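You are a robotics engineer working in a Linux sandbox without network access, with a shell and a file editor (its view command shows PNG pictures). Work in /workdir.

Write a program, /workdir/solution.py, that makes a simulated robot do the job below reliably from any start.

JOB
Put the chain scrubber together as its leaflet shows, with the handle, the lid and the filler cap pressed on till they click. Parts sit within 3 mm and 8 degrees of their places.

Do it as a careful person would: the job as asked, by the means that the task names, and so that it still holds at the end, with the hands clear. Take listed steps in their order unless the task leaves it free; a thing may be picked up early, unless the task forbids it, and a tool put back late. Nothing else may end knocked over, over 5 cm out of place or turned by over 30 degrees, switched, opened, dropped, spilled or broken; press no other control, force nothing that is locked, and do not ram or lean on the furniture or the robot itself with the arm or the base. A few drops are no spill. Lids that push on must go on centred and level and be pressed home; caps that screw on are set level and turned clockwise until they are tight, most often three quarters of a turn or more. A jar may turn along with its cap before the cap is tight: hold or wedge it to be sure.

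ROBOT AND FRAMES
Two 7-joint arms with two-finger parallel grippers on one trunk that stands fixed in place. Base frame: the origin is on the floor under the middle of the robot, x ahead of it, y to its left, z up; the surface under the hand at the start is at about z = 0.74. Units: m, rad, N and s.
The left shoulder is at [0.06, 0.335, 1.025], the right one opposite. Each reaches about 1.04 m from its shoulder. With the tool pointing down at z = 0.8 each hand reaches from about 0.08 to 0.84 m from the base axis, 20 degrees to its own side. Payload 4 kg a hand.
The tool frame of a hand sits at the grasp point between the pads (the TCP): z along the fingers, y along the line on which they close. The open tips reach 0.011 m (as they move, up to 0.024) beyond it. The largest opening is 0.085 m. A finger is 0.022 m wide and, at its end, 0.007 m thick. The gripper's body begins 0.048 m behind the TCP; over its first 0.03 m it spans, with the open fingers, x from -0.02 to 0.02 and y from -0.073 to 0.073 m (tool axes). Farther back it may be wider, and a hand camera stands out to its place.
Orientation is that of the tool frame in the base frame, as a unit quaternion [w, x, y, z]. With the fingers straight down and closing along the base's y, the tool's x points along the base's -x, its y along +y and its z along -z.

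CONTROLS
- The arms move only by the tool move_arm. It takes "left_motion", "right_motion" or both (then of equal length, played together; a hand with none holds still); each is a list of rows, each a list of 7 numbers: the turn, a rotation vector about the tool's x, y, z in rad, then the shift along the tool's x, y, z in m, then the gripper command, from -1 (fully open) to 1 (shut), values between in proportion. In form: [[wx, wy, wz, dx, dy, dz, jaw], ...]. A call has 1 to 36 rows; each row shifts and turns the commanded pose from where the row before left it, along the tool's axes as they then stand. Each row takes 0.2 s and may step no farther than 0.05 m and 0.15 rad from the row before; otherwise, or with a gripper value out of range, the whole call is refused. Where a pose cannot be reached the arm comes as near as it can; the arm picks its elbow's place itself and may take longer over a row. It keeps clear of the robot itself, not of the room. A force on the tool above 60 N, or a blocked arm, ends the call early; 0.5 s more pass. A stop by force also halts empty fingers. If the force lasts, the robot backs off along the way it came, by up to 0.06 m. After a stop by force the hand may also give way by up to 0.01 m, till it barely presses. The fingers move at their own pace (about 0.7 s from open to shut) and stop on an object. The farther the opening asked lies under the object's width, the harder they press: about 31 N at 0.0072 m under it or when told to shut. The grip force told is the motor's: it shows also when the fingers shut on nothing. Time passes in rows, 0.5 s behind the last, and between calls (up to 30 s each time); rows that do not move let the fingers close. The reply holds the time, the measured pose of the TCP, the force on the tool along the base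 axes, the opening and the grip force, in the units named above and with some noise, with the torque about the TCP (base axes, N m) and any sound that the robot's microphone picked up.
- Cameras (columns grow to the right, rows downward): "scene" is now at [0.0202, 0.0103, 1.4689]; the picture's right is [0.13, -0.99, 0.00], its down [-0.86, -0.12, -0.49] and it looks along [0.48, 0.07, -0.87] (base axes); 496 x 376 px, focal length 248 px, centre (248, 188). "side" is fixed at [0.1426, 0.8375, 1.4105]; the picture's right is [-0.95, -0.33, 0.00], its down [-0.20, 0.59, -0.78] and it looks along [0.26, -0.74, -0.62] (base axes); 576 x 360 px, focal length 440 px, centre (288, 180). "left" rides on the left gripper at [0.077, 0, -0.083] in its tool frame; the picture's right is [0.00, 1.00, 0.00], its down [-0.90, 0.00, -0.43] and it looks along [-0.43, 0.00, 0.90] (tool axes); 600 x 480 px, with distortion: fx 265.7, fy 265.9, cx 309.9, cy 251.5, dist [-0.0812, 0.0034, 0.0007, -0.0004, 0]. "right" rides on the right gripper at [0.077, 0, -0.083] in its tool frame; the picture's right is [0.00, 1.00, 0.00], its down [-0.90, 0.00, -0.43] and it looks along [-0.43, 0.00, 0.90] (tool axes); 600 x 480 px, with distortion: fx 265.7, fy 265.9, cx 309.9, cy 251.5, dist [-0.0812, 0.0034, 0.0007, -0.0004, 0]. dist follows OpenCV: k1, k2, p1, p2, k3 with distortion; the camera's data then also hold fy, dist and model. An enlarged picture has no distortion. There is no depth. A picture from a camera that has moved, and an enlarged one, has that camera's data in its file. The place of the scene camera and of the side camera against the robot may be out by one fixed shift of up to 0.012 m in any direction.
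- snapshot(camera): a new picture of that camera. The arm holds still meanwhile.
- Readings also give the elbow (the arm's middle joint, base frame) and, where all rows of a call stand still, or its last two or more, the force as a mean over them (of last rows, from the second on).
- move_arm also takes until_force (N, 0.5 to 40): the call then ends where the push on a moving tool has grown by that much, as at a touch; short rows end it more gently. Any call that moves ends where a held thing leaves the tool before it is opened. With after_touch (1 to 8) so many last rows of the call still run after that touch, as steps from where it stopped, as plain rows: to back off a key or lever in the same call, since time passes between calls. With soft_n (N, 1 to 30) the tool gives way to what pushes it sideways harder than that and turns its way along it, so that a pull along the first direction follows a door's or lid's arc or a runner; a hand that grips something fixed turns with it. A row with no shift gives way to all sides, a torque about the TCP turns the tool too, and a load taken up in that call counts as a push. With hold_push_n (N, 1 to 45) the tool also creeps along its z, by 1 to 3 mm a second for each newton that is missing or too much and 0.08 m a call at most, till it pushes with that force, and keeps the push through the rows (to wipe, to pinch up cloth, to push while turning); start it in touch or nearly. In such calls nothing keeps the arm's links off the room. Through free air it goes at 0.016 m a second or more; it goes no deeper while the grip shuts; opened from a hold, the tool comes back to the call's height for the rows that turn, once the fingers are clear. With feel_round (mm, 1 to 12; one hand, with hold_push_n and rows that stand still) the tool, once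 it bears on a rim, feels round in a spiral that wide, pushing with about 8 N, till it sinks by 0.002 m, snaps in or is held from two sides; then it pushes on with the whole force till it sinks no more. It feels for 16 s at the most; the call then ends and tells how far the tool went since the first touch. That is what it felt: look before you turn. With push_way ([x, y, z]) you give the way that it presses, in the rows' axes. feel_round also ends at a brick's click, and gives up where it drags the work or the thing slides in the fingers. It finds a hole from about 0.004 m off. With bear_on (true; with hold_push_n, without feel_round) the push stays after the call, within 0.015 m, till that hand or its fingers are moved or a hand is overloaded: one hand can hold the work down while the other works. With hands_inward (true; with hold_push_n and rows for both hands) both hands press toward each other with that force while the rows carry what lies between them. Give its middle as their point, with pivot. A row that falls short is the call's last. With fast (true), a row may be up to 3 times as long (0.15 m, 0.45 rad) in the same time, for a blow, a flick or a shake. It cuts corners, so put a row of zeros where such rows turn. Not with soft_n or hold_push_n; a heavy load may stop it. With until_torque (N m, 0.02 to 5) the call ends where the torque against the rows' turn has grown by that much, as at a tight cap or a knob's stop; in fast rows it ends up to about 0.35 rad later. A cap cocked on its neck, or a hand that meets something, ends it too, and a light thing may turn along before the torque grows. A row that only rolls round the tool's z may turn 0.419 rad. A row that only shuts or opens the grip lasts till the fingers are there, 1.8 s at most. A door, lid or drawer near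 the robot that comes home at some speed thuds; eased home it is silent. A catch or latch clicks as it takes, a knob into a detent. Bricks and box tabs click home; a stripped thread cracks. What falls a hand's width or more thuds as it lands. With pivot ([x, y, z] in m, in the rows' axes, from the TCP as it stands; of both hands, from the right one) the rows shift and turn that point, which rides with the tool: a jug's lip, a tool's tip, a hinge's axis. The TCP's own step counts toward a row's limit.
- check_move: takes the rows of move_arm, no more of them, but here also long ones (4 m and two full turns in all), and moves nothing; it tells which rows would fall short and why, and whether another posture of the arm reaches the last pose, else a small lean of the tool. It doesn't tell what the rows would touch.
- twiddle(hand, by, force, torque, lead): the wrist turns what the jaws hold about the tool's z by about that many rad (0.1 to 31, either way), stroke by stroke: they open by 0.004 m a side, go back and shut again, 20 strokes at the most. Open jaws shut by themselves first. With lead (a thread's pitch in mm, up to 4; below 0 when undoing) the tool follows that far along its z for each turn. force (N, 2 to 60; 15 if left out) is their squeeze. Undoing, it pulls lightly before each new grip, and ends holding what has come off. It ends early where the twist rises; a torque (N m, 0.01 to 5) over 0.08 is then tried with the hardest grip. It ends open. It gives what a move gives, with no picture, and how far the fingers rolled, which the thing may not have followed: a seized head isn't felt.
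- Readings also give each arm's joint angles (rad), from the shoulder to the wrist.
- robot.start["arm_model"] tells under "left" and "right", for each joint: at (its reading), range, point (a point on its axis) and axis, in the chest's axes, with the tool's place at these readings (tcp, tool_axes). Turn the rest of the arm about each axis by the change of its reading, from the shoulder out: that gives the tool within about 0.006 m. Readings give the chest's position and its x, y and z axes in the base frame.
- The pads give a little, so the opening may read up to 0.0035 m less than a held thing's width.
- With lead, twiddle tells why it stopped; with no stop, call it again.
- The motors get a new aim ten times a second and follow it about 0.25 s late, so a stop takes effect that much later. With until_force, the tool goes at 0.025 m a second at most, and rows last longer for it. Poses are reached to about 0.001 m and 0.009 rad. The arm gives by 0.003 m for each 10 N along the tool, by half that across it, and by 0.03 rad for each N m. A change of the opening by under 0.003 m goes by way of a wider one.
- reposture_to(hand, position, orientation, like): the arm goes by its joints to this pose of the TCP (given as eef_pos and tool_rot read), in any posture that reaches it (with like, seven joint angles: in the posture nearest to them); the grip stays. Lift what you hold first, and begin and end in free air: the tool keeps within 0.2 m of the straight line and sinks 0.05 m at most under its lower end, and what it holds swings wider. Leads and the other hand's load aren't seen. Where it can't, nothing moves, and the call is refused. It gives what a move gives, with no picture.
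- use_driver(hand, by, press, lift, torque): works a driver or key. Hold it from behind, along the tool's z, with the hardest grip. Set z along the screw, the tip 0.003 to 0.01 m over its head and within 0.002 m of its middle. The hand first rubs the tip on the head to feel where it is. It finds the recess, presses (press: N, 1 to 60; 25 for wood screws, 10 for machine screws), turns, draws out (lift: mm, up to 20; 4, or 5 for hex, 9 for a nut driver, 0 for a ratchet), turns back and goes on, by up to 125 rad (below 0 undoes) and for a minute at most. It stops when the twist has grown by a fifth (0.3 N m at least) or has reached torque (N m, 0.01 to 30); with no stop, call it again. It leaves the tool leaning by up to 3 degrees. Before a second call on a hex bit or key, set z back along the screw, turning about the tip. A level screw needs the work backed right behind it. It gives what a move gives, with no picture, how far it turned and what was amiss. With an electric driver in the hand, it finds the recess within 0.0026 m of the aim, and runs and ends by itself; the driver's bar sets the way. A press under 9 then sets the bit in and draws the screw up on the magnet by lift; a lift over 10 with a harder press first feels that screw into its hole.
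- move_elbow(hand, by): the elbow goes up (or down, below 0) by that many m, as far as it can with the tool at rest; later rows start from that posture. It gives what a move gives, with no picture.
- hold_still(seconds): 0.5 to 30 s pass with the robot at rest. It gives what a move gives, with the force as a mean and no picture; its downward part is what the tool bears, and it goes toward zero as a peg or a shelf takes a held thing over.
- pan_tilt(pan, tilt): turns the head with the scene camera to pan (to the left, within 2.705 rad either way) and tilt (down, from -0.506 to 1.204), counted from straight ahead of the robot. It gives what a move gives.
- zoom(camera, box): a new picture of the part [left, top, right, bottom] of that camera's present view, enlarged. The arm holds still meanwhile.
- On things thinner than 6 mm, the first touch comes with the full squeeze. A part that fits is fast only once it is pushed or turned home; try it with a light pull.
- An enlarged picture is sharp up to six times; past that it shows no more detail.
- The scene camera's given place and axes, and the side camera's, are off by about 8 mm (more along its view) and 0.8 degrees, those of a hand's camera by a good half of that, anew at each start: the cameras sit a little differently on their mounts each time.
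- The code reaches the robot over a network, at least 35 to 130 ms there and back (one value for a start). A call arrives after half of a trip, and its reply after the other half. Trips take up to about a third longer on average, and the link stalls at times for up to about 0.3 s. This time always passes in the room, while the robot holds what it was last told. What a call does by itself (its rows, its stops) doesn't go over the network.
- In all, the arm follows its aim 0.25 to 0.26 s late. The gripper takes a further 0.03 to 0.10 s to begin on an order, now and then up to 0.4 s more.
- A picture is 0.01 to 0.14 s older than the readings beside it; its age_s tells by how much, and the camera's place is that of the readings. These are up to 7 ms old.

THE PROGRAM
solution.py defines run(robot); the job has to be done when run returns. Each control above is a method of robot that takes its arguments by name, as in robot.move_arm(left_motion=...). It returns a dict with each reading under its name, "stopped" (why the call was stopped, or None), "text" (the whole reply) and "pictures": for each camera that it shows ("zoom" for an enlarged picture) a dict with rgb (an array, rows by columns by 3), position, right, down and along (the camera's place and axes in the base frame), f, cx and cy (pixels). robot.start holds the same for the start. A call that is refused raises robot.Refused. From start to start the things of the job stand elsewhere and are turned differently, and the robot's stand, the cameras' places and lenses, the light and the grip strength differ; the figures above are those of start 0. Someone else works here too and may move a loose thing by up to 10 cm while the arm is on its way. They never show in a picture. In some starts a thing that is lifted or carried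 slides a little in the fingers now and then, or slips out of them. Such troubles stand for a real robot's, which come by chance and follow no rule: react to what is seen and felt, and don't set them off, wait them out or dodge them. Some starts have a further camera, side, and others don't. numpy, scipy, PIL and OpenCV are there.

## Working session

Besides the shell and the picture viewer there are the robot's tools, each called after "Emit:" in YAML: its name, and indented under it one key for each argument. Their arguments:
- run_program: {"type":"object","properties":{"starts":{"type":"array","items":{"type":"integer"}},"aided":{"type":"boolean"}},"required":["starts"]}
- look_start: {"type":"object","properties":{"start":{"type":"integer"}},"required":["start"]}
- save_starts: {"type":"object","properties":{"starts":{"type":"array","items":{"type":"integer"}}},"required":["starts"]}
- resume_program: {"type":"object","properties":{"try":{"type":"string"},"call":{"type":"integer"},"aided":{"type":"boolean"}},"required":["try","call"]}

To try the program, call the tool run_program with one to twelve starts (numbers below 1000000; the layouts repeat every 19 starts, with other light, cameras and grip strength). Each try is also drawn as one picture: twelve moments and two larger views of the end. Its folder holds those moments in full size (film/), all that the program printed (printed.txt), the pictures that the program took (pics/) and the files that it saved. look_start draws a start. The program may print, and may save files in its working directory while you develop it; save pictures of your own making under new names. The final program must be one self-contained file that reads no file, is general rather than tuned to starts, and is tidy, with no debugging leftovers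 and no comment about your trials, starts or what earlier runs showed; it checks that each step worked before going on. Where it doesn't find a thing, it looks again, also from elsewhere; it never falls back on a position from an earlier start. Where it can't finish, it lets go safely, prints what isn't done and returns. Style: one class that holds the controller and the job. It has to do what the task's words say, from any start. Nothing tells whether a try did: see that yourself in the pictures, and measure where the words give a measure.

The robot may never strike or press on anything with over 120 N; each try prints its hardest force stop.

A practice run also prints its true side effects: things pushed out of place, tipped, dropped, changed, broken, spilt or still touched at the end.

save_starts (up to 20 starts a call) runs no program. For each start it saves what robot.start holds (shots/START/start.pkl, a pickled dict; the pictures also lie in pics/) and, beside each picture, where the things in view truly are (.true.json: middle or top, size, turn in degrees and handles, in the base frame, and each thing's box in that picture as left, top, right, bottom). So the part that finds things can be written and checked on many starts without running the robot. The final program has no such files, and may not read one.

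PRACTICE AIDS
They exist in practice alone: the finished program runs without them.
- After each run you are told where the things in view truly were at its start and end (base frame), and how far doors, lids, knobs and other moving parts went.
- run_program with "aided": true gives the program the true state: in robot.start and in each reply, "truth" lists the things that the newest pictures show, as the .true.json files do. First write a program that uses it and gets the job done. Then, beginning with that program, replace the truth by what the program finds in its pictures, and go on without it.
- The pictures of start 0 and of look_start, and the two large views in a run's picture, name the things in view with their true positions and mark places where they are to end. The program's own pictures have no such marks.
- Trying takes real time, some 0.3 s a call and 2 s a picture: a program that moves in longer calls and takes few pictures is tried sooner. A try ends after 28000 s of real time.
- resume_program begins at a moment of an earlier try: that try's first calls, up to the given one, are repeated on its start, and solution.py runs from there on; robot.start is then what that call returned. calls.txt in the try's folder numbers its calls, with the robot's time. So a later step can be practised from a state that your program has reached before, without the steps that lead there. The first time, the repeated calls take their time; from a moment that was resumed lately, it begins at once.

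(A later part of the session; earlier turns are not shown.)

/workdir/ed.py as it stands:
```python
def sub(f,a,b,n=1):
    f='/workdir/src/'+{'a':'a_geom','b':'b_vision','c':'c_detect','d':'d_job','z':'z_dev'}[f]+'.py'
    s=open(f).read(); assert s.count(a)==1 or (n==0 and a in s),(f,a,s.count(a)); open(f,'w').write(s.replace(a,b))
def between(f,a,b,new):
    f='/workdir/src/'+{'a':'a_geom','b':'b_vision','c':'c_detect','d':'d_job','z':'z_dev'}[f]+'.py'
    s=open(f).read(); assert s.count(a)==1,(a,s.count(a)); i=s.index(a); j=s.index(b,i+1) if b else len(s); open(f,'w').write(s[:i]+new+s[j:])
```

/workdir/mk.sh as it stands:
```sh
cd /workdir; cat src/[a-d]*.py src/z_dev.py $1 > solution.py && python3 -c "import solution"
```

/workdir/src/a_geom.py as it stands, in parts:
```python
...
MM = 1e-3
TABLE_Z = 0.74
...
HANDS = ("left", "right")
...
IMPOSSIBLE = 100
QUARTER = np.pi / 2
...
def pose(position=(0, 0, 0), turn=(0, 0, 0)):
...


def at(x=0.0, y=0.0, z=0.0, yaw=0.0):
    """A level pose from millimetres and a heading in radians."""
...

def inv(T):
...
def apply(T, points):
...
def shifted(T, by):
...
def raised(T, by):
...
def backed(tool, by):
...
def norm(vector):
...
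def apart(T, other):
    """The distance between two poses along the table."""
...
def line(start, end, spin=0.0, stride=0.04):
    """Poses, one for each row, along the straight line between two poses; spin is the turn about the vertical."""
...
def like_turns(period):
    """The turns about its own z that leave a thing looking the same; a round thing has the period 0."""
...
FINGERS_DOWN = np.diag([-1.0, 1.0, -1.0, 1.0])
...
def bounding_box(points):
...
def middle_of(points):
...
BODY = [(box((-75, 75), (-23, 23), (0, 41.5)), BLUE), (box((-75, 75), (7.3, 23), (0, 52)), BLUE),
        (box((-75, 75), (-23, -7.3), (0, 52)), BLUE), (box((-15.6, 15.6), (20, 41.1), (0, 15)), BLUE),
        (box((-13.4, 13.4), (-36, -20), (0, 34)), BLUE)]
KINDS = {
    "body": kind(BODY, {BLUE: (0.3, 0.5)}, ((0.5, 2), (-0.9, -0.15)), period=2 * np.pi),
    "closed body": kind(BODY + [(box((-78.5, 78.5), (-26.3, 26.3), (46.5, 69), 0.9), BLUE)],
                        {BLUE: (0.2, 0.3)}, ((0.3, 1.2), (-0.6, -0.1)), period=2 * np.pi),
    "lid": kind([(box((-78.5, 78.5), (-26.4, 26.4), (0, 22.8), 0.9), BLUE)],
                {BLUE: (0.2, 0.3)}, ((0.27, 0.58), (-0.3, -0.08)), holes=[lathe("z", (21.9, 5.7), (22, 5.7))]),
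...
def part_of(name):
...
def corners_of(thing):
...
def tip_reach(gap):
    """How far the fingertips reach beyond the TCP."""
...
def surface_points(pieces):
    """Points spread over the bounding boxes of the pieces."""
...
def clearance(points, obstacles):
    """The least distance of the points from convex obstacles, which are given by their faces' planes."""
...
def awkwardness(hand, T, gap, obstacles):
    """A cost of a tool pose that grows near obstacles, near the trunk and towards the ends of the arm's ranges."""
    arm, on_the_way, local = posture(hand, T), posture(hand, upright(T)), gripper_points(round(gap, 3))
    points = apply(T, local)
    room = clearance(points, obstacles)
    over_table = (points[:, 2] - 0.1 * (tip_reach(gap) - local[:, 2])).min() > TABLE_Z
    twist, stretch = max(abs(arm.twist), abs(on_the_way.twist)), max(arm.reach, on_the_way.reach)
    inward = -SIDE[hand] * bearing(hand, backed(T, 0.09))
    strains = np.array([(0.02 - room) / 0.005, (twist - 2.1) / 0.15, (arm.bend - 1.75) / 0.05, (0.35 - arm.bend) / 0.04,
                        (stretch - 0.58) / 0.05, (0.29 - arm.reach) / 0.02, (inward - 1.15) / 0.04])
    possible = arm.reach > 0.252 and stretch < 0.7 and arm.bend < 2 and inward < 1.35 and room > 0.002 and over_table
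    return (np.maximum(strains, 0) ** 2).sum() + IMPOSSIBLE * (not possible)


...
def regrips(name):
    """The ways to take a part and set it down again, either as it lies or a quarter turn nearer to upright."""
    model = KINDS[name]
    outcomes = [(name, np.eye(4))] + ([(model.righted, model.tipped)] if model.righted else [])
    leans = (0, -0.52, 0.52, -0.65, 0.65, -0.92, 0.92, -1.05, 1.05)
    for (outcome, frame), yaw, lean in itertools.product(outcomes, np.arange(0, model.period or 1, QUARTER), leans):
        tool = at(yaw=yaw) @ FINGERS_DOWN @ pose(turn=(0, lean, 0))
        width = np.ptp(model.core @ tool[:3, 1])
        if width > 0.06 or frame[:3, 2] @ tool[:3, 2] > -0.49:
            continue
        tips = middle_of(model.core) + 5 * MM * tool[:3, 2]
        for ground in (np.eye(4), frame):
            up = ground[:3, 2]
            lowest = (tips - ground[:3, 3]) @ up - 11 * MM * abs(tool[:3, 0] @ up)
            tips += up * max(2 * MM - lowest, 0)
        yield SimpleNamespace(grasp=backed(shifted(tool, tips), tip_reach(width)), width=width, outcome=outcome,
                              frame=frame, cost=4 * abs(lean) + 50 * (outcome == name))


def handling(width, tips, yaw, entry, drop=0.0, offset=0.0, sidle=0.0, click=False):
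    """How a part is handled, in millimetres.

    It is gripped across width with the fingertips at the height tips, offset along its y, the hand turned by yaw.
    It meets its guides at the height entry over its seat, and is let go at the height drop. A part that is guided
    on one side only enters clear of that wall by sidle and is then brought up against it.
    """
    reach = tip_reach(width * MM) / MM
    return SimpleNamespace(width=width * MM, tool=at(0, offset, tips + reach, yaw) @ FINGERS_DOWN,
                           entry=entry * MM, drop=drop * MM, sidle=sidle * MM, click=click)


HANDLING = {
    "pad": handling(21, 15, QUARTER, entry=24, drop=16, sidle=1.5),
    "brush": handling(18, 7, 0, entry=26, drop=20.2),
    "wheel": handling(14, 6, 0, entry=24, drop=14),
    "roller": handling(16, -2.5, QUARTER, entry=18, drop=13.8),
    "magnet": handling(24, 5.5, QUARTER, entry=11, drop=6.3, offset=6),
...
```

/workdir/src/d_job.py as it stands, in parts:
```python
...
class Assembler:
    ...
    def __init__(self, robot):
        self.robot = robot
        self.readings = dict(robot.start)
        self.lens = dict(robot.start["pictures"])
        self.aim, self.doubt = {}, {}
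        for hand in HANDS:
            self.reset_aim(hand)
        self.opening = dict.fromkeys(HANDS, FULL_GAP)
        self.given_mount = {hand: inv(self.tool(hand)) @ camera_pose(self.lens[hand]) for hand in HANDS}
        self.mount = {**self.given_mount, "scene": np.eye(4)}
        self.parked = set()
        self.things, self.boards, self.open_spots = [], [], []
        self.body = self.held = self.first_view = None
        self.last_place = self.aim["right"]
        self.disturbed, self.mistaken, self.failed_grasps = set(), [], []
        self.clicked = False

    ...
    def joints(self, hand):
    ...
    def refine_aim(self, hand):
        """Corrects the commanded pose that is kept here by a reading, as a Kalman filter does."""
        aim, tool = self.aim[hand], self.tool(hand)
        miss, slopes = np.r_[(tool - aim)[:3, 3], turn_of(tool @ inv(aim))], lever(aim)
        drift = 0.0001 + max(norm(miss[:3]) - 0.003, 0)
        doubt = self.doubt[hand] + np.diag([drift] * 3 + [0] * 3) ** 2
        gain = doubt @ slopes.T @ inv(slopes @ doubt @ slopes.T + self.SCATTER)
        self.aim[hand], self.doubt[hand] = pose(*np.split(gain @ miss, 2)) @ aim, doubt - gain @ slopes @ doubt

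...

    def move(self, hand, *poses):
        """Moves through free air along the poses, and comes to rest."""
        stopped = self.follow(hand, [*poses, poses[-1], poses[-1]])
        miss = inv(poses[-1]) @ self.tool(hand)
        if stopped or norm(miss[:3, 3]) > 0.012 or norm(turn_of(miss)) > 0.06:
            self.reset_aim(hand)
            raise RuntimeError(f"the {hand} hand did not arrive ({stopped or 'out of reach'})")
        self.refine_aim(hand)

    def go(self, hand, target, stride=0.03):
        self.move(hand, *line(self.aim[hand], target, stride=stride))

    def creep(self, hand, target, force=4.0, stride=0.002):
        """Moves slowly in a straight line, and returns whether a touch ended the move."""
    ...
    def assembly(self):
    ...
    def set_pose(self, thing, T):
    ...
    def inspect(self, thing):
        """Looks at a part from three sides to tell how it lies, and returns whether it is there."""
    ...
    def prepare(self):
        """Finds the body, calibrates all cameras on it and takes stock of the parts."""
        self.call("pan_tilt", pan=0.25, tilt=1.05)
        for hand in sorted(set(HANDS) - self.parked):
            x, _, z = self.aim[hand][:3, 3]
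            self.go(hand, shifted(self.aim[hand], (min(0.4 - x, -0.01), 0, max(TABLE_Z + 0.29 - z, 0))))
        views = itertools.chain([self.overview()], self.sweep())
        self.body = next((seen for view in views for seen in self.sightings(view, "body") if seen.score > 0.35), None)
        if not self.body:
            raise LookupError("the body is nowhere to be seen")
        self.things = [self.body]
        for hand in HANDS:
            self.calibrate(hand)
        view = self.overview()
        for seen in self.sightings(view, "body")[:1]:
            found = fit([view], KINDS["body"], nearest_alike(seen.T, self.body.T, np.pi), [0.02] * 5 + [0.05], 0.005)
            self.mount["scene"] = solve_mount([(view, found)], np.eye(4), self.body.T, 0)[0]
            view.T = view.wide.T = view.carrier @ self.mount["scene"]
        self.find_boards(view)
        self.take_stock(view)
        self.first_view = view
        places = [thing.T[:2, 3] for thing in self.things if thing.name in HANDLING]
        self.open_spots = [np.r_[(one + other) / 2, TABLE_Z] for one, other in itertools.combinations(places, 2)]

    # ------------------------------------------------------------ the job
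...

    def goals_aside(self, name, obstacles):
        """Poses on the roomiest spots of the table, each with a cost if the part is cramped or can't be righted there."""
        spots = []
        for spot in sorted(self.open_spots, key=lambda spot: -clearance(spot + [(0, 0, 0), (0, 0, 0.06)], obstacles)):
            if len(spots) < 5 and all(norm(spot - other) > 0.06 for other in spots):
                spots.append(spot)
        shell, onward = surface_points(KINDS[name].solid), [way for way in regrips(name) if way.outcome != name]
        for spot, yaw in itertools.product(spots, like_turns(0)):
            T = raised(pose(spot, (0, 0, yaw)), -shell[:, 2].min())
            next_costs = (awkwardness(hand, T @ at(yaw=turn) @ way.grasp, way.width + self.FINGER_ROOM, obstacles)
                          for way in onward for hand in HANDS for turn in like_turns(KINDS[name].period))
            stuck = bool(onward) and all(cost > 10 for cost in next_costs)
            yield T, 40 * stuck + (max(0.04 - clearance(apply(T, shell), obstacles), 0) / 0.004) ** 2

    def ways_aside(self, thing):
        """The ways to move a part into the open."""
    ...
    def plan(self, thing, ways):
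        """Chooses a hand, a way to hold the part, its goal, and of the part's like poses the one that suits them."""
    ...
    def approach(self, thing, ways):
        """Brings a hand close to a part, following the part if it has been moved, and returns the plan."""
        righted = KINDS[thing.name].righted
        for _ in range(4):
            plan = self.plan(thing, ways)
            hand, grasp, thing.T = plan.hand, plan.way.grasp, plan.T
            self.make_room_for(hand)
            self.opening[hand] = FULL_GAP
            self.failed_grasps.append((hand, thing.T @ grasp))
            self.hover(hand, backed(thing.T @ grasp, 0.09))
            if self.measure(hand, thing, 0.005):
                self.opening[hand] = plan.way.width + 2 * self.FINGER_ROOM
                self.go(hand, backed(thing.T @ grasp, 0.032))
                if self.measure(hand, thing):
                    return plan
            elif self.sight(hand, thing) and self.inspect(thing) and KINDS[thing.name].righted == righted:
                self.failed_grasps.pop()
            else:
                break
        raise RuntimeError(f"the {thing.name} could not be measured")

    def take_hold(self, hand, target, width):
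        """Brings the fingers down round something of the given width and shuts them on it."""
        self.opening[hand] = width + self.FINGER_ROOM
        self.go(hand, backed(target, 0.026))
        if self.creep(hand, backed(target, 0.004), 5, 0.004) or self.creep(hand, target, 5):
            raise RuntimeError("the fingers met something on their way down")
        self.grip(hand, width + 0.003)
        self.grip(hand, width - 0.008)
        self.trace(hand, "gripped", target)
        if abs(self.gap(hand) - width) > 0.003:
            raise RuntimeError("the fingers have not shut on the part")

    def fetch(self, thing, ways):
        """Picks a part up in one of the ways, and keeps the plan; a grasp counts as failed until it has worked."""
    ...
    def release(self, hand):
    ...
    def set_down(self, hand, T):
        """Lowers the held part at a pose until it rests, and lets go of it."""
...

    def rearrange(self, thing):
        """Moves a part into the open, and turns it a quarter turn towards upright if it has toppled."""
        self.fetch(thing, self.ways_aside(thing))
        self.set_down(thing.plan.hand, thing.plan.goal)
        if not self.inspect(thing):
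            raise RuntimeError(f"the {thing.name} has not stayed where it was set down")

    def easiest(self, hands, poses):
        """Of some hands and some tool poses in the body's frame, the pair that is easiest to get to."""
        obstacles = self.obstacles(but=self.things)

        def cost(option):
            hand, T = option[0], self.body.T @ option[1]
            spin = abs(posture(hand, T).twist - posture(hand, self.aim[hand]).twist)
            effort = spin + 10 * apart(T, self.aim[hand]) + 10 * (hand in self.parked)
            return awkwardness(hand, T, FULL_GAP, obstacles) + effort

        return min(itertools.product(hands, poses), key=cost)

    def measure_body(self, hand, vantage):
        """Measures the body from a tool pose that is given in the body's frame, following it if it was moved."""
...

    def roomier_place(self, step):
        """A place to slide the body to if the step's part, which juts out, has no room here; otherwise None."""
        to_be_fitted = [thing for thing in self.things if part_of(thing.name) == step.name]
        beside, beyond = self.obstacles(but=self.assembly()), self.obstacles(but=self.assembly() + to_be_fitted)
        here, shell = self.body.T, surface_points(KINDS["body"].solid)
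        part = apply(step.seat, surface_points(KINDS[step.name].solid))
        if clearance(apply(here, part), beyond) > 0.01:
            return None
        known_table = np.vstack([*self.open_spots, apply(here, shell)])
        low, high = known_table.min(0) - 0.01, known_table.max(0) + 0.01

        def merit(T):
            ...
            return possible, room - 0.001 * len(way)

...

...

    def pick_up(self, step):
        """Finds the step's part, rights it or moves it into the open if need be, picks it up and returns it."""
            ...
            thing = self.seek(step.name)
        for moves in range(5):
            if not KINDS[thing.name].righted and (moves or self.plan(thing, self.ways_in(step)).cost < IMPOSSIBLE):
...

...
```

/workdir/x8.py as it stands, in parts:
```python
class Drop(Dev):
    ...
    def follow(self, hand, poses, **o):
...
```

```bash
cd /workdir && cat > /tmp/e.py <<'EOF'
exec(open('/workdir/ed.py').read())
sub('d','drift = 0.0001 +','drift = 0.0002 +')
sub('a','''    room = clearance(points, obstacles)
    over_table''','''    way_in = [points - back * T[:3, 2] for back in (0, 0.03, 0.06, 0.09)] if T[2, 2] > -0.99 else [points]
    room = clearance(np.vstack(way_in), obstacles)
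    over_table''')
between('a','    for (outcome, frame), yaw, lean in itertools.product(outcomes','def handling(','''    for (outcome, frame), yaw, lean in itertools.product(outcomes, np.arange(0, model.period or 1, QUARTER), leans):
        tool = at(yaw=yaw) @ FINGERS_DOWN @ pose(turn=(0, lean, 0))
        width, lengthwise = np.ptp(model.core @ tool[:3, 1]), at(yaw=yaw)[:3, 0]
        if width > 0.06 or frame[:3, 2] @ tool[:3, 2] > -0.49:
            continue
        tips = middle_of(model.core) + 5 * MM * tool[:3, 2]
        for ground in (np.eye(4), frame):
            up = ground[:3, 2]
            lowest = (tips - ground[:3, 3]) @ up - 11 * MM * abs(tool[:3, 0] @ up)
            tips += up * max(2 * MM - lowest, 0)
        has_ends = outcome == name and not lean and np.ptp(model.core @ lengthwise) > 0.09
        for offset in (0, -0.03, 0.03) if has_ends else [0]:
            grasp = backed(shifted(tool, tips + offset * lengthwise), tip_reach(width))
            yield SimpleNamespace(grasp=grasp, width=width, outcome=outcome, frame=frame,
                                  cost=4 * abs(lean) + 8 * bool(offset) + 50 * (outcome == name))


''')
sub('d','''    def move(self, hand, *poses):''','''    def move(self, hand, *poses, **options):''')
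sub('d','''[*poses, poses[-1], poses[-1]])''','''[*poses, poses[-1], poses[-1]], **options)''')
sub('d','''    def go(self, hand, target, stride=0.03):
        self.move(hand, *line(self.aim[hand], target, stride=stride))
''','''    def go(self, hand, target, stride=0.03, **options):
        self.move(hand, *line(self.aim[hand], target, stride=stride)[:-1], target, **options)
''')
sub('z','''    def move(self, hand, *poses):
        q = self.joints(hand)
        try: super().move(hand, *poses)''','''    def move(self, hand, *poses, **o):
        q = self.joints(hand)
        try: super().move(hand, *poses, **o)''')
sub('d','''self.go(hand, backed(thing.T @ grasp, 0.032))''','''self.go(hand, backed(thing.T @ grasp, 0.032), until_force=8)''')
sub('d','''        self.go(hand, backed(target, 0.026))
        if self.creep(hand, backed(target, 0.004), 5, 0.004) or self.creep(hand, target, 5):
''','''        self.go(hand, backed(target, 0.026), until_force=8)
        touched = self.creep(hand, backed(target, 0.004), 5, 0.004) or self.creep(hand, target, 5)
        if touched and norm((self.tool(hand) - target)[:3, 3]) > 0.005:
''')
sub('d','''    def goals_aside(self, name, obstacles):
        """Poses on the roomiest spots of the table, each with a cost if the part is cramped or can't be righted there."""
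        spots = []
        for spot in sorted(self.open_spots, key=lambda spot: -clearance(spot + [(0, 0, 0), (0, 0, 0.06)], obstacles)):
            if len(spots) < 5 and all(norm(spot - other) > 0.06 for other in spots):
                spots.append(spot)
''','''    def goals_aside(self, name, obstacles):
        """Poses on the roomiest spots of the table, each with a cost if a part would be cramped or stuck there."""
        spots = []
        for spot in sorted(self.open_spots, key=lambda spot: -clearance(spot + [(0, 0, 0), (0, 0, 0.06)], obstacles)):
            if len(spots) < 6 and all(norm(spot - other) > 0.06 for other in spots):
                spots.append(spot)
''')
sub('d','''            yield T, 40 * stuck + (max''','''            used = sum(apart(T, other) < 0.03 for other in self.used_spots)
            yield T, 40 * stuck + 8 * used + (max''')
sub('d','''        self.things, self.boards, self.open_spots = [], [], []''','''        self.things, self.boards, self.open_spots, self.used_spots = [], [], [], []''')
sub('d','''        self.open_spots = [np.r_[(one + other) / 2, TABLE_Z] for one, other in itertools.combinations(places, 2)]
''','''        pairs = itertools.combinations_with_replacement(places, 2)
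        self.open_spots = [np.r_[(one + other) / 2, TABLE_Z] for one, other in pairs]
''')
between('d','    def rearrange(self','    def easiest(','''    def rearrange(self, thing):
        """Moves a part into the open, a quarter turn nearer to upright, or else slides the body away from it."""
        ways, hull, shell = self.ways_aside(thing), ConvexHull(corners_of(thing)).equations, self.shell()
        cramped = self.plan(thing, ways).cost >= IMPOSSIBLE
        if not (cramped and self.slide_body(lambda T: clearance(apply(T, shell), [hull]) - 0.03)):
            self.fetch(thing, ways)
            self.used_spots.append(thing.plan.goal)
            self.set_down(thing.plan.hand, thing.plan.goal)
        if not self.inspect(thing):
            raise RuntimeError(f"the {thing.name} has not stayed where it was left")

''')
sub('d','''        obstacles = self.obstacles(but=self.things)

        def cost(option):''','''        obstacles = self.obstacles(but=self.assembly())

        def cost(option):''')
between('d','    def roomier_place(self','    def pick_up(','''    def shell(self):
        """Points all over the assembly, in the body's frame."""
        return np.vstack([apply(inv(self.body.T) @ thing.T, surface_points(KINDS[thing.name].solid))
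                          for thing in self.assembly() if thing is self.body or thing.name == "handle"])

    def roomier_place(self, room_at):
        """A pose to which the body can be slid and at which the function room_at finds more room."""
        here, shell, obstacles = self.body.T, self.shell(), self.obstacles(but=self.assembly())
        footprint = bounding_box(BODY[0][0])
        known_table = np.vstack([*self.open_spots, apply(here, footprint)])
        low, high = known_table.min(0) - 0.01, known_table.max(0) + 0.01

        def merit(T):
            rooms = [clearance(apply(other, shell), obstacles) for other in (here, *line(here, T, stride=0.02))]
            on_table = ((apply(T, footprint) > low) & (apply(T, footprint) < high)).all()
            room = min(room_at(T), 0.025) + 0.2 * min(rooms[-1], 0.04)
            return on_table and min(rooms) >= min(rooms[0], 0.012), room - 0.001 * len(rooms)

        shifts = itertools.product(np.linspace(-0.08, 0.08, 9), np.linspace(-0.08, 0.08, 9), [0])
        return max((shifted(here @ at(yaw=yaw), by) for by in shifts for yaw in (0, -0.4, 0.4, -0.8, 0.8)), key=merit)

    def slide_body(self, room_at):
        """Slides the body along the table if the function room_at finds too little room, and returns whether it did."""
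        if room_at(self.body.T) > 0.01:
            return False
        grips = [at(x, 0, 56, roll) @ FINGERS_DOWN for x in (-40, 40) for roll in like_turns(np.pi)]
        hand, grip = self.easiest(HANDS, grips)
        self.measure_body(hand, raised(grip, 0.095))
        place = self.roomier_place(room_at)
        if room_at(place) < room_at(self.body.T) + 0.002:
            return False
        self.take_hold(hand, self.body.T @ grip, 0.046 if self.body.name == "body" else HANDLING["lid"].width)
        hold = inv(self.body.T) @ self.aim[hand]
        self.follow(hand, line(self.aim[hand], raised(place @ hold, 0.001), stride=0.008))
        self.release(hand)
        self.set_pose(self.body, place)
        self.measure_body(hand, raised(grip, 0.095))
        return True

    def clear_site(self, step):
        """Makes room for the step's part, which juts out from the body."""
        to_be_fitted = [thing for thing in self.things if part_of(thing.name) == step.name]
        obstacles = self.obstacles(but=self.assembly() + to_be_fitted)
        part = apply(step.seat, surface_points(KINDS[step.name].solid))
        for _ in range(3):
            if not self.slide_body(lambda T: clearance(apply(T, part), obstacles)):
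                break

''')
sub('d','for moves in range(5):','for moves in range(6):')
EOF
python3 /tmp/e.py && sh mk.sh x8.py
echo ok
```

```text
ok
```

Emit:
run_program:
  starts: [0,1,2,3,5,6,7,10,11,13,16,17]
  aided: true

```text
start 0: the program ran to its end; ended at 1007 s after 452 calls; force stops 0; side effects: sc handle on the floor; picture: runs/033_start0/film.png
truly, at the start (base frame, m): scrubber body middle [0.356, 0.031, 0.766], turned 180.0 degrees; brush wheel middle [0.436, 0.358, 0.765], turned -94.0 degrees; brush wheel middle [0.431, 0.29, 0.765], turned -94.0 degrees; guide roller middle [0.427, 0.232, 0.765], turned -94.0 degrees; side brush middle [0.402, 0.467, 0.75], turned 173.0 degrees; side brush middle [0.445, 0.107, 0.75], turned -120.0 degrees; wiper pad middle [0.397, 0.175, 0.754], turned 22.0 degrees; swarf magnet middle [0.321, 0.39, 0.751], turned -164.0 degrees; scrubber handle middle [0.321, -0.236, 0.76], turned -143.0 degrees; scrubber lid middle [0.383, -0.108, 0.751], turned 27.0 degrees; filler cap middle [0.447, 0.151, 0.748], turned 0.0 degrees; scrap tray middle [0.383, 0.565, 0.754], turned -90.0 degrees; new gear middle [0.433, 0.655, 0.746], turned -90.0 degrees; leaflet middle [0.593, 0.77, 0.873], turned -90.0 degrees; leaflet middle [0.597, 0.118, 0.873], turned -89.0 degrees; brush stand middle [0.432, 0.298, 0.754], turned -94.0 degrees
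truly, at the end (base frame, m): scrubber body middle [0.359, 0.033, 0.766], turned -180.0 degrees; brush wheel middle [0.324, 0.036, 0.771], turned 179.0 degrees; brush wheel middle [0.362, 0.036, 0.771], turned -179.0 degrees; guide roller middle [0.297, 0.035, 0.778], turned -180.0 degrees; side brush middle [0.394, 0.046, 0.776], turned 36.0 degrees; side brush middle [0.394, 0.026, 0.776], turned -131.0 degrees; wiper pad middle [0.42, 0.034, 0.776], turned 0.0 degrees; swarf magnet middle [0.359, 0.003, 0.755], turned -180.0 degrees; scrubber handle middle [0.207, -0.235, 0.01], turned -136.0 degrees; scrubber lid middle [0.383, -0.108, 0.751], turned 27.0 degrees; filler cap middle [0.447, 0.151, 0.748], turned 0.0 degrees; scrap tray middle [0.383, 0.565, 0.754], turned -90.0 degrees; new gear middle [0.433, 0.655, 0.746], turned -90.0 degrees; leaflet middle [0.593, 0.77, 0.873], turned -90.0 degrees; brush stand middle [0.432, 0.298, 0.754], turned -94.0 degrees
118 DROP brush; 307 DROP magnet; 375 DROP handle; 449 Giving up: the handle is nowhere to be seen.; 452 Not done: handle, lid, cap.

start 1: the program ran to its end; ended at 1289 s after 591 calls; force stops 1, the hardest at 60 N; side effects: none; picture: runs/033_start1/film.png
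truly, at the start (base frame, m): scrubber body middle [0.402, -0.041, 0.766], turned 7.0 degrees; brush wheel middle [0.493, 0.279, 0.765], turned -89.0 degrees; brush wheel middle [0.495, 0.211, 0.765], turned -89.0 degrees; guide roller middle [0.496, 0.153, 0.765], turned -89.0 degrees; side brush middle [0.35, 0.298, 0.75], turned 120.0 degrees; side brush middle [0.369, 0.155, 0.75], turned -141.0 degrees; wiper pad middle [0.438, 0.404, 0.754], turned -147.0 degrees; swarf magnet middle [0.408, 0.132, 0.751], turned -92.0 degrees; scrubber handle middle [0.423, -0.224, 0.76], turned -108.0 degrees; scrubber lid middle [0.59, -0.211, 0.751], turned 160.0 degrees; filler cap middle [0.436, 0.255, 0.748], turned 99.0 degrees; brush stand middle [0.494, 0.219, 0.754], turned -89.0 degrees; scrap tray middle [0.433, 0.515, 0.754], turned -90.0 degrees; leaflet middle [0.642, 0.088, 0.873], turned -88.0 degrees; new gear middle [0.483, 0.605, 0.746], turned -90.0 degrees; leaflet middle [0.644, 0.72, 0.873], turned -90.0 degrees
truly, at the end (base frame, m): scrubber body middle [0.398, -0.041, 0.766], turned 6.0 degrees; brush wheel middle [0.433, -0.039, 0.771], turned -174.0 degrees; brush wheel middle [0.395, -0.043, 0.771], turned -174.0 degrees; guide roller middle [0.46, -0.037, 0.778], turned -175.0 degrees; side brush middle [0.365, -0.056, 0.776], turned 68.0 degrees; side brush middle [0.362, -0.037, 0.776], turned -174.0 degrees; wiper pad middle [0.339, -0.048, 0.776], turned -175.0 degrees; swarf magnet middle [0.396, -0.011, 0.755], turned -175.0 degrees; scrubber handle middle [0.406, -0.119, 0.773], turned 6.0 degrees; scrubber lid middle [0.398, -0.043, 0.798], turned 5.0 degrees; filler cap middle [0.398, -0.043, 0.812], turned -75.0 degrees;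 new gear middle [0.483, 0.605, 0.746], turned -90.0 degrees; scrap tray middle [0.433, 0.515, 0.754], turned -90.0 degrees; leaflet middle [0.644, 0.72, 0.873], turned -90.0 degrees
259 DROP handle; 378 DROP lid; 488 DROP cap; 591 The chain scrubber is assembled.

start 2: the program ran to its end; ended at 856 s after 446 calls; force stops 0; side effects: none; picture: runs/033_start2/film.png
truly, at the start (base frame, m): scrubber body middle [0.415, 0.078, 0.766], turned -70.0 degrees; brush wheel middle [0.456, 0.351, 0.765], turned -93.0 degrees; brush wheel middle [0.453, 0.283, 0.765], turned -93.0 degrees; guide roller middle [0.45, 0.225, 0.765], turned -93.0 degrees; side brush middle [0.341, 0.296, 0.75], turned -125.0 degrees; side brush middle [0.362, -0.061, 0.75], turned 166.0 degrees; wiper pad middle [0.369, 0.228, 0.754], turned -115.0 degrees; swarf magnet middle [0.53, 0.299, 0.751], turned 96.0 degrees; scrubber handle middle [0.531, -0.277, 0.76], turned -150.0 degrees; scrubber lid middle [0.43, -0.14, 0.751], turned -83.0 degrees; filler cap middle [0.32, -0.164, 0.748], turned -38.0 degrees; leaflet middle [0.596, 0.036, 0.873], turned -89.0 degrees; brush stand middle [0.453, 0.292, 0.754], turned -93.0 degrees; scrap tray middle [0.383, 0.515, 0.754], turned -90.0 degrees; new gear middle [0.433, 0.605, 0.746], turned -90.0 degrees; leaflet middle [0.593, 0.72, 0.873], turned -90.0 degrees
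truly, at the end (base frame, m): scrubber body middle [0.414, 0.083, 0.766], turned -70.0 degrees; brush wheel middle [0.424, 0.049, 0.771], turned -70.0 degrees; brush wheel middle [0.411, 0.084, 0.771], turned -71.0 degrees; guide roller middle [0.433, 0.024, 0.778], turned -70.0 degrees; side brush middle [0.409, 0.118, 0.776], turned -138.0 degrees; side brush middle [0.39, 0.111, 0.776], turned -157.0 degrees; wiper pad middle [0.392, 0.139, 0.776], turned -70.0 degrees; swarf magnet middle [0.442, 0.093, 0.755], turned 110.0 degrees; scrubber handle middle [0.34, 0.056, 0.773], turned -70.0 degrees; scrubber lid middle [0.412, 0.082, 0.797], turned -70.0 degrees; filler cap middle [0.412, 0.082, 0.812], turned -22.0 degrees; new gear middle [0.433, 0.605, 0.746], turned -90.0 degrees; scrap tray middle [0.383, 0.515, 0.754], turned -90.0 degrees; leaflet middle [0.593, 0.72, 0.873], turned -90.0 degrees
119 DROP brush; 170 DROP wheel; 179 Trouble: the wheel is not in its seat.; 398 DROP cap; 446 The chain scrubber is assembled.

start 3: the program ran to its end; ended at 488 s after 259 calls; force stops 0; side effects: none; picture: runs/033_start3/film.png
truly, at the start (base frame, m): scrubber body middle [0.285, -0.088, 0.766], turned -34.0 degrees; brush wheel middle [0.37, 0.205, 0.765], turned -80.0 degrees; brush wheel middle [0.382, 0.138, 0.765], turned -80.0 degrees; guide roller middle [0.392, 0.081, 0.765], turned -80.0 degrees; side brush middle [0.23, 0.103, 0.75], turned -7.0 degrees; side brush middle [0.406, -0.042, 0.75], turned 111.0 degrees; wiper pad middle [0.316, 0.029, 0.754], turned 70.0 degrees; swarf magnet middle [0.45, 0.274, 0.751], turned -54.0 degrees; scrubber handle middle [0.3, -0.387, 0.76], turned -137.0 degrees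; scrubber lid middle [0.39, -0.284, 0.751], turned 93.0 degrees; filler cap middle [0.402, -0.096, 0.748], turned 148.0 degrees; leaflet middle [0.542, -0.054, 0.873], turned -91.0 degrees; brush stand middle [0.38, 0.147, 0.754], turned -80.0 degrees; scrap tray middle [0.333, 0.415, 0.754], turned -90.0 degrees
truly, at the end (base frame, m): scrubber body middle [0.284, -0.086, 0.766], turned -34.0 degrees; brush wheel middle [0.37, 0.205, 0.765], turned -80.0 degrees; brush wheel middle [0.382, 0.138, 0.765], turned -80.0 degrees; guide roller middle [0.392, 0.081, 0.765], turned -80.0 degrees; side brush middle [0.259, -0.06, 0.776], turned -23.0 degrees; side brush middle [0.289, -0.088, 0.754], turned -155.0 degrees; wiper pad middle [0.233, -0.056, 0.776], turned 146.0 degrees; swarf magnet middle [0.45, 0.274, 0.751], turned -54.0 degrees; scrubber handle middle [0.3, -0.387, 0.76], turned -137.0 degrees; scrubber lid middle [0.39, -0.284, 0.751], turned 93.0 degrees; filler cap middle [0.402, -0.096, 0.748], turned 148.0 degrees; leaflet middle [0.543, 0.62, 0.873], turned -90.0 degrees; new gear middle [0.383, 0.505, 0.746], turned -90.0 degrees; scrap tray middle [0.333, 0.415, 0.754], turned -90.0 degrees
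61 DROP pad; 76 Trouble: the pad does not go home.; 154 DROP brush; 163 Trouble: the brush is not in its seat.; 256 Giving up: the brush is nowhere to be seen.; 259 Not done: brush, wheel, wheel, roller, magnet, handle, l

start 5: the program ran to its end; ended at 1059 s after 502 calls; force stops 0; side effects: none; picture: runs/033_start5/film.png
truly, at the start (base frame, m): scrubber body middle [0.463, -0.047, 0.766], turned 120.0 degrees; brush wheel middle [0.475, 0.257, 0.765], turned -93.0 degrees; brush wheel middle [0.472, 0.189, 0.765], turned -93.0 degrees; guide roller middle [0.469, 0.131, 0.765], turned -93.0 degrees; side brush middle [0.424, 0.072, 0.75], turned -158.0 degrees; side brush middle [0.469, -0.194, 0.75], turned 9.0 degrees; wiper pad middle [0.542, 0.288, 0.754], turned -115.0 degrees; swarf magnet middle [0.623, 0.209, 0.751], turned -99.0 degrees; scrubber handle middle [0.44, -0.333, 0.76], turned -32.0 degrees; scrubber lid middle [0.537, -0.264, 0.751], turned -90.0 degrees; filler cap middle [0.442, -0.246, 0.748], turned -67.0 degrees; brush stand middle [0.472, 0.197, 0.754], turned -93.0 degrees; leaflet middle [0.685, -0.09, 0.873], turned -88.0 degrees; scrap tray middle [0.483, 0.415, 0.754], turned -90.0 degrees; new gear middle [0.533, 0.505, 0.746], turned -90.0 degrees
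truly, at the end (base frame, m): scrubber body middle [0.464, -0.047, 0.766], turned 118.0 degrees; brush wheel middle [0.449, -0.016, 0.771], turned -62.0 degrees; brush wheel middle [0.468, -0.049, 0.771], turned -62.0 degrees; guide roller middle [0.437, 0.008, 0.778], turned -62.0 degrees; side brush middle [0.491, -0.073, 0.776], turned 163.0 degrees; side brush middle [0.474, -0.082, 0.776], turned 18.0 degrees; wiper pad middle [0.495, -0.1, 0.776], turned 118.0 degrees; swarf magnet middle [0.437, -0.061, 0.755], turned -62.0 degrees; scrubber handle middle [0.534, -0.01, 0.773], turned 118.0 degrees; scrubber lid middle [0.466, -0.046, 0.798], turned -62.0 degrees; filler cap middle [0.466, -0.046, 0.812], turned -39.0 degrees; new gear middle [0.533, 0.505, 0.746], turned -90.0 degrees; scrap tray middle [0.483, 0.415, 0.754], turned -90.0 degrees; leaflet middle [0.693, 0.62, 0.873], turned -90.0 degrees
182 DROP wheel; 316 DROP handle; 502 The chain scrubber is assembled.

start 6: the program ran to its end; ended at 900 s after 441 calls; force stops 0; side effects: none; picture: runs/033_start6/film.png
truly, at the start (base frame, m): scrubber body middle [0.36, 0.131, 0.766], turned -92.0 degrees; brush wheel middle [0.37, 0.372, 0.765], turned -83.0 degrees; brush wheel middle [0.378, 0.304, 0.765], turned -83.0 degrees; guide roller middle [0.385, 0.247, 0.765], turned -83.0 degrees; side brush middle [0.443, 0.436, 0.75], turned 132.0 degrees; side brush middle [0.352, -0.015, 0.75], turned 118.0 degrees; wiper pad middle [0.295, 0.334, 0.754], turned -115.0 degrees; swarf magnet middle [0.303, 0.417, 0.751], turned -87.0 degrees; scrubber handle middle [0.258, -0.126, 0.76], turned 125.0 degrees; scrubber lid middle [0.416, -0.138, 0.751], turned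 -6.0 degrees; filler cap middle [0.31, 0.002, 0.748], turned 85.0 degrees; leaflet middle [0.544, 0.15, 0.873], turned -90.0 degrees; brush stand middle [0.377, 0.313, 0.754], turned -83.0 degrees; scrap tray middle [0.333, 0.615, 0.754], turned -90.0 degrees; new gear middle [0.383, 0.705, 0.746], turned -90.0 degrees; leaflet middle [0.543, 0.82, 0.873], turned -90.0 degrees
truly, at the end (base frame, m): scrubber body middle [0.279, 0.18, 0.766], turned -95.0 degrees; brush wheel middle [0.274, 0.146, 0.771], turned -95.0 degrees; brush wheel middle [0.277, 0.183, 0.771], turned -95.0 degrees; guide roller middle [0.271, 0.119, 0.778], turned 85.0 degrees; side brush middle [0.27, 0.216, 0.776], turned 88.0 degrees; side brush middle [0.289, 0.214, 0.776], turned 137.0 degrees; wiper pad middle [0.281, 0.24, 0.776], turned -94.0 degrees; swarf magnet middle [0.295, 0.239, 0.802], turned -4.0 degrees; scrubber handle middle [0.258, -0.126, 0.76], turned 125.0 degrees; scrubber lid middle [0.416, -0.138, 0.751], turned -6.0 degrees; filler cap middle [0.31, 0.002, 0.748], turned 85.0 degrees; scrap tray middle [0.333, 0.615, 0.754], turned -90.0 degrees; new gear middle [0.383, 0.705, 0.746], turned -90.0 degrees; leaflet middle [0.543, 0.82, 0.873], turned -90.0 degrees; brush stand middle [0.378, 0.312, 0.754], turned -83.0 degrees
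143 DROP wheel; 286 DROP magnet; 295 Trouble: the magnet is not in its seat.; 355 Trouble: the magnet on its side has not stayed where it ; 438 Giving up: the magnet is nowhere to be seen.; 441 Not done: magnet, handle, lid, cap.

start 7: the program ran to its end; ended at 1007 s after 505 calls; force stops 0; side effects: sc roller on the floor; picture: runs/033_start7/film.png
truly, at the start (base frame, m): scrubber body middle [0.323, 0.015, 0.766], turned -160.0 degrees; brush wheel middle [0.315, 0.344, 0.765], turned -73.0 degrees; brush wheel middle [0.334, 0.279, 0.765], turned -73.0 degrees; guide roller middle [0.351, 0.223, 0.765], turned -73.0 degrees; side brush middle [0.286, 0.128, 0.75], turned 41.0 degrees; side brush middle [0.281, -0.133, 0.75], turned -154.0 degrees; wiper pad middle [0.411, 0.478, 0.754], turned 36.0 degrees; swarf magnet middle [0.449, 0.348, 0.751], turned 114.0 degrees; scrubber handle middle [0.419, -0.311, 0.76], turned -123.0 degrees; scrubber lid middle [0.311, -0.213, 0.751], turned -165.0 degrees; filler cap middle [0.351, -0.106, 0.748], turned 103.0 degrees; leaflet middle [0.538, 0.008, 0.873], turned -88.0 degrees; brush stand middle [0.332, 0.287, 0.754], turned -73.0 degrees; scrap tray middle [0.333, 0.515, 0.754], turned -90.0 degrees; new gear middle [0.383, 0.605, 0.746], turned -90.0 degrees; leaflet middle [0.544, 0.72, 0.873], turned -90.0 degrees
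truly, at the end (base frame, m): scrubber body middle [0.323, 0.076, 0.766], turned -137.0 degrees; brush wheel middle [0.324, 0.079, 0.771], turned -137.0 degrees; brush wheel middle [0.296, 0.054, 0.771], turned -137.0 degrees; guide roller middle [-0.339, -0.037, 0.008], turned 73.0 degrees; side brush middle [0.354, 0.094, 0.776], turned 49.0 degrees; side brush middle [0.34, 0.109, 0.776], turned -106.0 degrees; wiper pad middle [0.366, 0.119, 0.776], turned 43.0 degrees; swarf magnet middle [0.344, 0.054, 0.755], turned 43.0 degrees; scrubber handle middle [0.27, 0.134, 0.773], turned -137.0 degrees; scrubber lid middle [0.322, 0.078, 0.798], turned -137.0 degrees; filler cap middle [0.322, 0.078, 0.812], turned -140.0 degrees; new gear middle [0.383, 0.605, 0.746], turned -90.0 degrees; leaflet middle [0.544, 0.72, 0.873], turned -90.0 degrees; scrap tray middle [0.333, 0.515, 0.754], turned -90.0 degrees; brush stand middle [0.332, 0.287, 0.754], turned -73.0 degrees
197 DROP roller; 221 DROP magnet; 355 DROP cap; 364 Trouble: the cap is not in its seat.; 409 Trouble: the fingers met something on their way down.; 505 The chain scrubber is assembled.

start 10: the program ran to its end; ended at 730 s after 372 calls; force stops 0; side effects: sc roller on the floor; sc magnet on the floor; picture: runs/033_start10/film.png
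truly, at the start (base frame, m): scrubber body middle [0.326, -0.014, 0.766], turned -68.0 degrees; brush wheel middle [0.432, 0.408, 0.765], turned -91.0 degrees; brush wheel middle [0.431, 0.34, 0.765], turned -91.0 degrees; guide roller middle [0.43, 0.282, 0.765], turned -91.0 degrees; side brush middle [0.512, 0.428, 0.75], turned -76.0 degrees; side brush middle [0.304, 0.391, 0.75], turned 146.0 degrees; wiper pad middle [0.33, 0.158, 0.754], turned 161.0 degrees; swarf magnet middle [0.276, 0.121, 0.751], turned -91.0 degrees; scrubber handle middle [0.406, -0.249, 0.76], turned -124.0 degrees; scrubber lid middle [0.433, -0.095, 0.751], turned -90.0 degrees; filler cap middle [0.331, -0.174, 0.748], turned 115.0 degrees; leaflet middle [0.581, 0.147, 0.873], turned -92.0 degrees; brush stand middle [0.431, 0.348, 0.754], turned -91.0 degrees; scrap tray middle [0.383, 0.565, 0.754], turned -90.0 degrees; new gear middle [0.433, 0.655, 0.746], turned -90.0 degrees
truly, at the end (base frame, m): scrubber body middle [0.359, 0.069, 0.766], turned -30.0 degrees; brush wheel middle [0.387, 0.049, 0.771], turned -30.0 degrees; brush wheel middle [0.355, 0.068, 0.771], turned -29.0 degrees; guide roller middle [0.312, -0.089, 0.008], turned -105.0 degrees; side brush middle [0.332, 0.093, 0.776], turned -109.0 degrees; side brush middle [0.322, 0.075, 0.776], turned 125.0 degrees; wiper pad middle [0.304, 0.097, 0.776], turned 150.0 degrees; swarf magnet middle [0.261, 0.139, 0.005], turned -135.0 degrees; scrubber handle middle [0.406, -0.249, 0.76], turned -124.0 degrees; scrubber lid middle [0.433, -0.095, 0.751], turned -90.0 degrees; filler cap middle [0.331, -0.174, 0.748], turned 115.0 degrees; scrap tray middle [0.383, 0.565, 0.754], turned -90.0 degrees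; new gear middle [0.433, 0.655, 0.746], turned -90.0 degrees; leaflet middle [0.594, 0.77, 0.873], turned -90.0 degrees; brush stand middle [0.431, 0.348, 0.754], turned -91.0 degrees
210 DROP roller; 234 DROP magnet; 262 Trouble: the right hand did not arrive (stopped in row 6; 309 Trouble: the magnet has not stayed where it was left.; 369 Giving up: the magnet is nowhere to be seen.; 372 Not done: magnet, handle, lid, cap.

start 11: the program ran to its end; ended at 959 s after 467 calls; force stops 0; side effects: none; picture: runs/033_start11/film.png
truly, at the start (base frame, m): scrubber body middle [0.425, 0.096, 0.766], turned -164.0 degrees; brush wheel middle [0.449, 0.338, 0.765], turned -114.0 degrees; brush wheel middle [0.422, 0.276, 0.765], turned -114.0 degrees; guide roller middle [0.398, 0.223, 0.765], turned -114.0 degrees; side brush middle [0.366, -0.024, 0.75], turned -78.0 degrees; side brush middle [0.503, 0.01, 0.75], turned 160.0 degrees; wiper pad middle [0.323, 0.252, 0.754], turned 111.0 degrees; swarf magnet middle [0.547, 0.349, 0.751], turned 104.0 degrees; scrubber handle middle [0.354, -0.125, 0.76], turned -161.0 degrees; scrubber lid middle [0.462, -0.137, 0.751], turned -64.0 degrees; filler cap middle [0.522, -0.266, 0.748], turned -141.0 degrees; brush stand middle [0.425, 0.283, 0.754], turned -114.0 degrees; leaflet middle [0.643, 0.099, 0.873], turned -93.0 degrees; scrap tray middle [0.433, 0.565, 0.754], turned -90.0 degrees
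truly, at the end (base frame, m): scrubber body middle [0.319, -0.027, 0.766], turned -107.0 degrees; brush wheel middle [0.451, 0.338, 0.768], turned -111.0 degrees; brush wheel middle [0.316, -0.029, 0.763], turned 140.0 degrees; guide roller middle [0.399, 0.223, 0.765], turned -113.0 degrees; side brush middle [0.317, 0.011, 0.776], turned 67.0 degrees; side brush middle [0.337, 0.005, 0.776], turned -121.0 degrees; wiper pad middle [0.336, 0.032, 0.776], turned 73.0 degrees; swarf magnet middle [0.547, 0.349, 0.751], turned 104.0 degrees; scrubber handle middle [0.356, -0.126, 0.76], turned -163.0 degrees; scrubber lid middle [0.462, -0.137, 0.751], turned -64.0 degrees; filler cap middle [0.522, -0.266, 0.748], turned -141.0 degrees; scrap tray middle [0.433, 0.565, 0.754], turned -90.0 degrees; new gear middle [0.483, 0.655, 0.746], turned -90.0 degrees; leaflet middle [0.644, 0.77, 0.873], turned -90.0 degrees
17 Trouble: the body was lost from sight.; 183 DROP wheel; 192 Trouble: the wheel is not in its seat.; 255 Trouble: the wheel does not go in.; 323 Trouble: the wheel does not go in.; 391 Trouble: the wheel does not go in.; 459 Trouble: the wheel does not go in.; 467 Not done: wheel, wheel, roller, magnet, handle, lid, cap

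start 13: the program ran to its end; ended at 1129 s after 562 calls; force stops 0; side effects: none; picture: runs/033_start13/film.png
truly, at the start (base frame, m): scrubber body middle [0.427, 0.116, 0.766], turned -99.0 degrees; brush wheel middle [0.445, 0.354, 0.765], turned -92.0 degrees; brush wheel middle [0.443, 0.286, 0.765], turned -92.0 degrees; guide roller middle [0.441, 0.228, 0.765], turned -92.0 degrees; side brush middle [0.572, 0.378, 0.75], turned 174.0 degrees; side brush middle [0.341, 0.053, 0.75], turned -115.0 degrees; wiper pad middle [0.418, 0.413, 0.754], turned 13.0 degrees; swarf magnet middle [0.345, 0.375, 0.751], turned 42.0 degrees; scrubber handle middle [0.418, -0.251, 0.76], turned -94.0 degrees; scrubber lid middle [0.412, -0.086, 0.751], turned -47.0 degrees; filler cap middle [0.337, -0.2, 0.748], turned -43.0 degrees; leaflet middle [0.596, 0.099, 0.873], turned -90.0 degrees; brush stand middle [0.443, 0.295, 0.754], turned -92.0 degrees; scrap tray middle [0.383, 0.565, 0.754], turned -90.0 degrees; new gear middle [0.433, 0.655, 0.746], turned -90.0 degrees
truly, at the end (base frame, m): scrubber body middle [0.428, 0.118, 0.766], turned -98.0 degrees; brush wheel middle [0.42, 0.084, 0.771], turned -98.0 degrees; brush wheel middle [0.426, 0.121, 0.771], turned -98.0 degrees; guide roller middle [0.416, 0.057, 0.778], turned -98.0 degrees; side brush middle [0.42, 0.155, 0.776], turned 132.0 degrees; side brush middle [0.44, 0.152, 0.776], turned -85.0 degrees; wiper pad middle [0.435, 0.179, 0.776], turned -99.0 degrees; swarf magnet middle [0.458, 0.114, 0.755], turned -98.0 degrees; scrubber handle middle [0.35, 0.129, 0.773], turned -98.0 degrees; scrubber lid middle [0.425, 0.119, 0.798], turned -98.0 degrees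; filler cap middle [0.425, 0.119, 0.812], turned -25.0 degrees; scrap tray middle [0.383, 0.565, 0.754], turned -90.0 degrees; new gear middle [0.433, 0.655, 0.746], turned -90.0 degrees; leaflet middle [0.594, 0.77, 0.873], turned -90.0 degrees
210 DROP roller; 241 Trouble: the roller has turned in the fingers.; 313 DROP magnet; 425 DROP handle; 562 The chain scrubber is assembled.

start 16: the program ran to its end; ended at 660 s after 348 calls; force stops 0; side effects: sc handle on the floor; picture: runs/033_start16/film.png
truly, at the start (base frame, m): scrubber body middle [0.403, -0.039, 0.766], turned 169.0 degrees; brush wheel middle [0.488, 0.316, 0.765], turned -90.0 degrees; brush wheel middle [0.488, 0.248, 0.765], turned -90.0 degrees; guide roller middle [0.488, 0.19, 0.765], turned -90.0 degrees; side brush middle [0.426, 0.069, 0.75], turned 85.0 degrees; side brush middle [0.34, 0.411, 0.75], turned 42.0 degrees; wiper pad middle [0.593, 0.344, 0.754], turned -98.0 degrees; swarf magnet middle [0.443, 0.371, 0.751], turned -64.0 degrees; scrubber handle middle [0.644, -0.261, 0.76], turned 142.0 degrees; scrubber lid middle [0.425, -0.257, 0.751], turned 162.0 degrees; filler cap middle [0.498, 0.088, 0.748], turned 154.0 degrees; brush stand middle [0.488, 0.257, 0.754], turned -90.0 degrees; leaflet middle [0.636, 0.059, 0.873], turned -87.0 degrees; scrap tray middle [0.433, 0.515, 0.754], turned -90.0 degrees
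truly, at the end (base frame, m): scrubber body middle [0.404, -0.042, 0.766], turned 172.0 degrees; brush wheel middle [0.37, -0.035, 0.771], turned 172.0 degrees; brush wheel middle [0.407, -0.041, 0.771], turned 172.0 degrees; guide roller middle [0.343, -0.031, 0.778], turned 172.0 degrees; side brush middle [0.438, -0.055, 0.776], turned 74.0 degrees; side brush middle [0.44, -0.035, 0.776], turned -37.0 degrees; wiper pad middle [0.464, -0.048, 0.776], turned 172.0 degrees; swarf magnet middle [0.4, -0.072, 0.755], turned 173.0 degrees; scrubber handle middle [0.693, -0.89, 0.01], turned 5.0 degrees; scrubber lid middle [0.425, -0.257, 0.751], turned 162.0 degrees; filler cap middle [0.498, 0.088, 0.748], turned 154.0 degrees; new gear middle [0.483, 0.605, 0.746], turned -90.0 degrees; scrap tray middle [0.433, 0.515, 0.754], turned -90.0 degrees; leaflet middle [0.644, 0.72, 0.873], turned -90.0 degrees
195 DROP roller; 294 DROP handle; 345 Giving up: the handle is nowhere to be seen.; 348 Not done: handle, lid, cap.

start 17: the program ran to its end; ended at 830 s after 436 calls; force stops 0; side effects: none; picture: runs/033_start17/film.png
truly, at the start (base frame, m): scrubber body middle [0.401, 0.117, 0.766], turned -95.0 degrees; brush wheel middle [0.449, 0.362, 0.765], turned -91.0 degrees; brush wheel middle [0.448, 0.294, 0.765], turned -91.0 degrees; guide roller middle [0.447, 0.236, 0.765], turned -91.0 degrees; side brush middle [0.514, 0.195, 0.75], turned 164.0 degrees; side brush middle [0.362, 0.232, 0.75], turned -31.0 degrees; wiper pad middle [0.645, 0.361, 0.754], turned 169.0 degrees; swarf magnet middle [0.61, 0.407, 0.751], turned -151.0 degrees; scrubber handle middle [0.504, -0.229, 0.76], turned 98.0 degrees; scrubber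 lid middle [0.437, -0.086, 0.751], turned 79.0 degrees; filler cap middle [0.411, -0.203, 0.748], turned 49.0 degrees; leaflet middle [0.646, 0.089, 0.873], turned -92.0 degrees; brush stand middle [0.448, 0.302, 0.754], turned -91.0 degrees
truly, at the end (base frame, m): scrubber body middle [0.402, 0.125, 0.766], turned -101.0 degrees; brush wheel middle [0.4, 0.128, 0.771], turned -102.0 degrees; brush wheel middle [0.393, 0.091, 0.771], turned -101.0 degrees; guide roller middle [0.388, 0.065, 0.778], turned -101.0 degrees; side brush middle [0.396, 0.161, 0.776], turned 153.0 degrees; side brush middle [0.416, 0.158, 0.776], turned -26.0 degrees; wiper pad middle [0.411, 0.184, 0.776], turned 79.0 degrees; swarf magnet middle [0.431, 0.119, 0.755], turned 79.0 degrees; scrubber handle middle [0.324, 0.139, 0.773], turned -100.0 degrees; scrubber lid middle [0.399, 0.125, 0.798], turned 79.0 degrees; filler cap middle [0.399, 0.125, 0.812], turned 68.0 degrees; scrap tray middle [0.433, 0.565, 0.754], turned -90.0 degrees; new gear middle [0.483, 0.655, 0.746], turned -90.0 degrees; leaflet middle [0.644, 0.77, 0.873], turned -90.0 degrees; brush stand middle [0.447, 0.301, 0.754], turned -90.0 degrees
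114 DROP brush; 178 DROP wheel; 286 DROP roller; 436 The chain scrubber is assembled.
```

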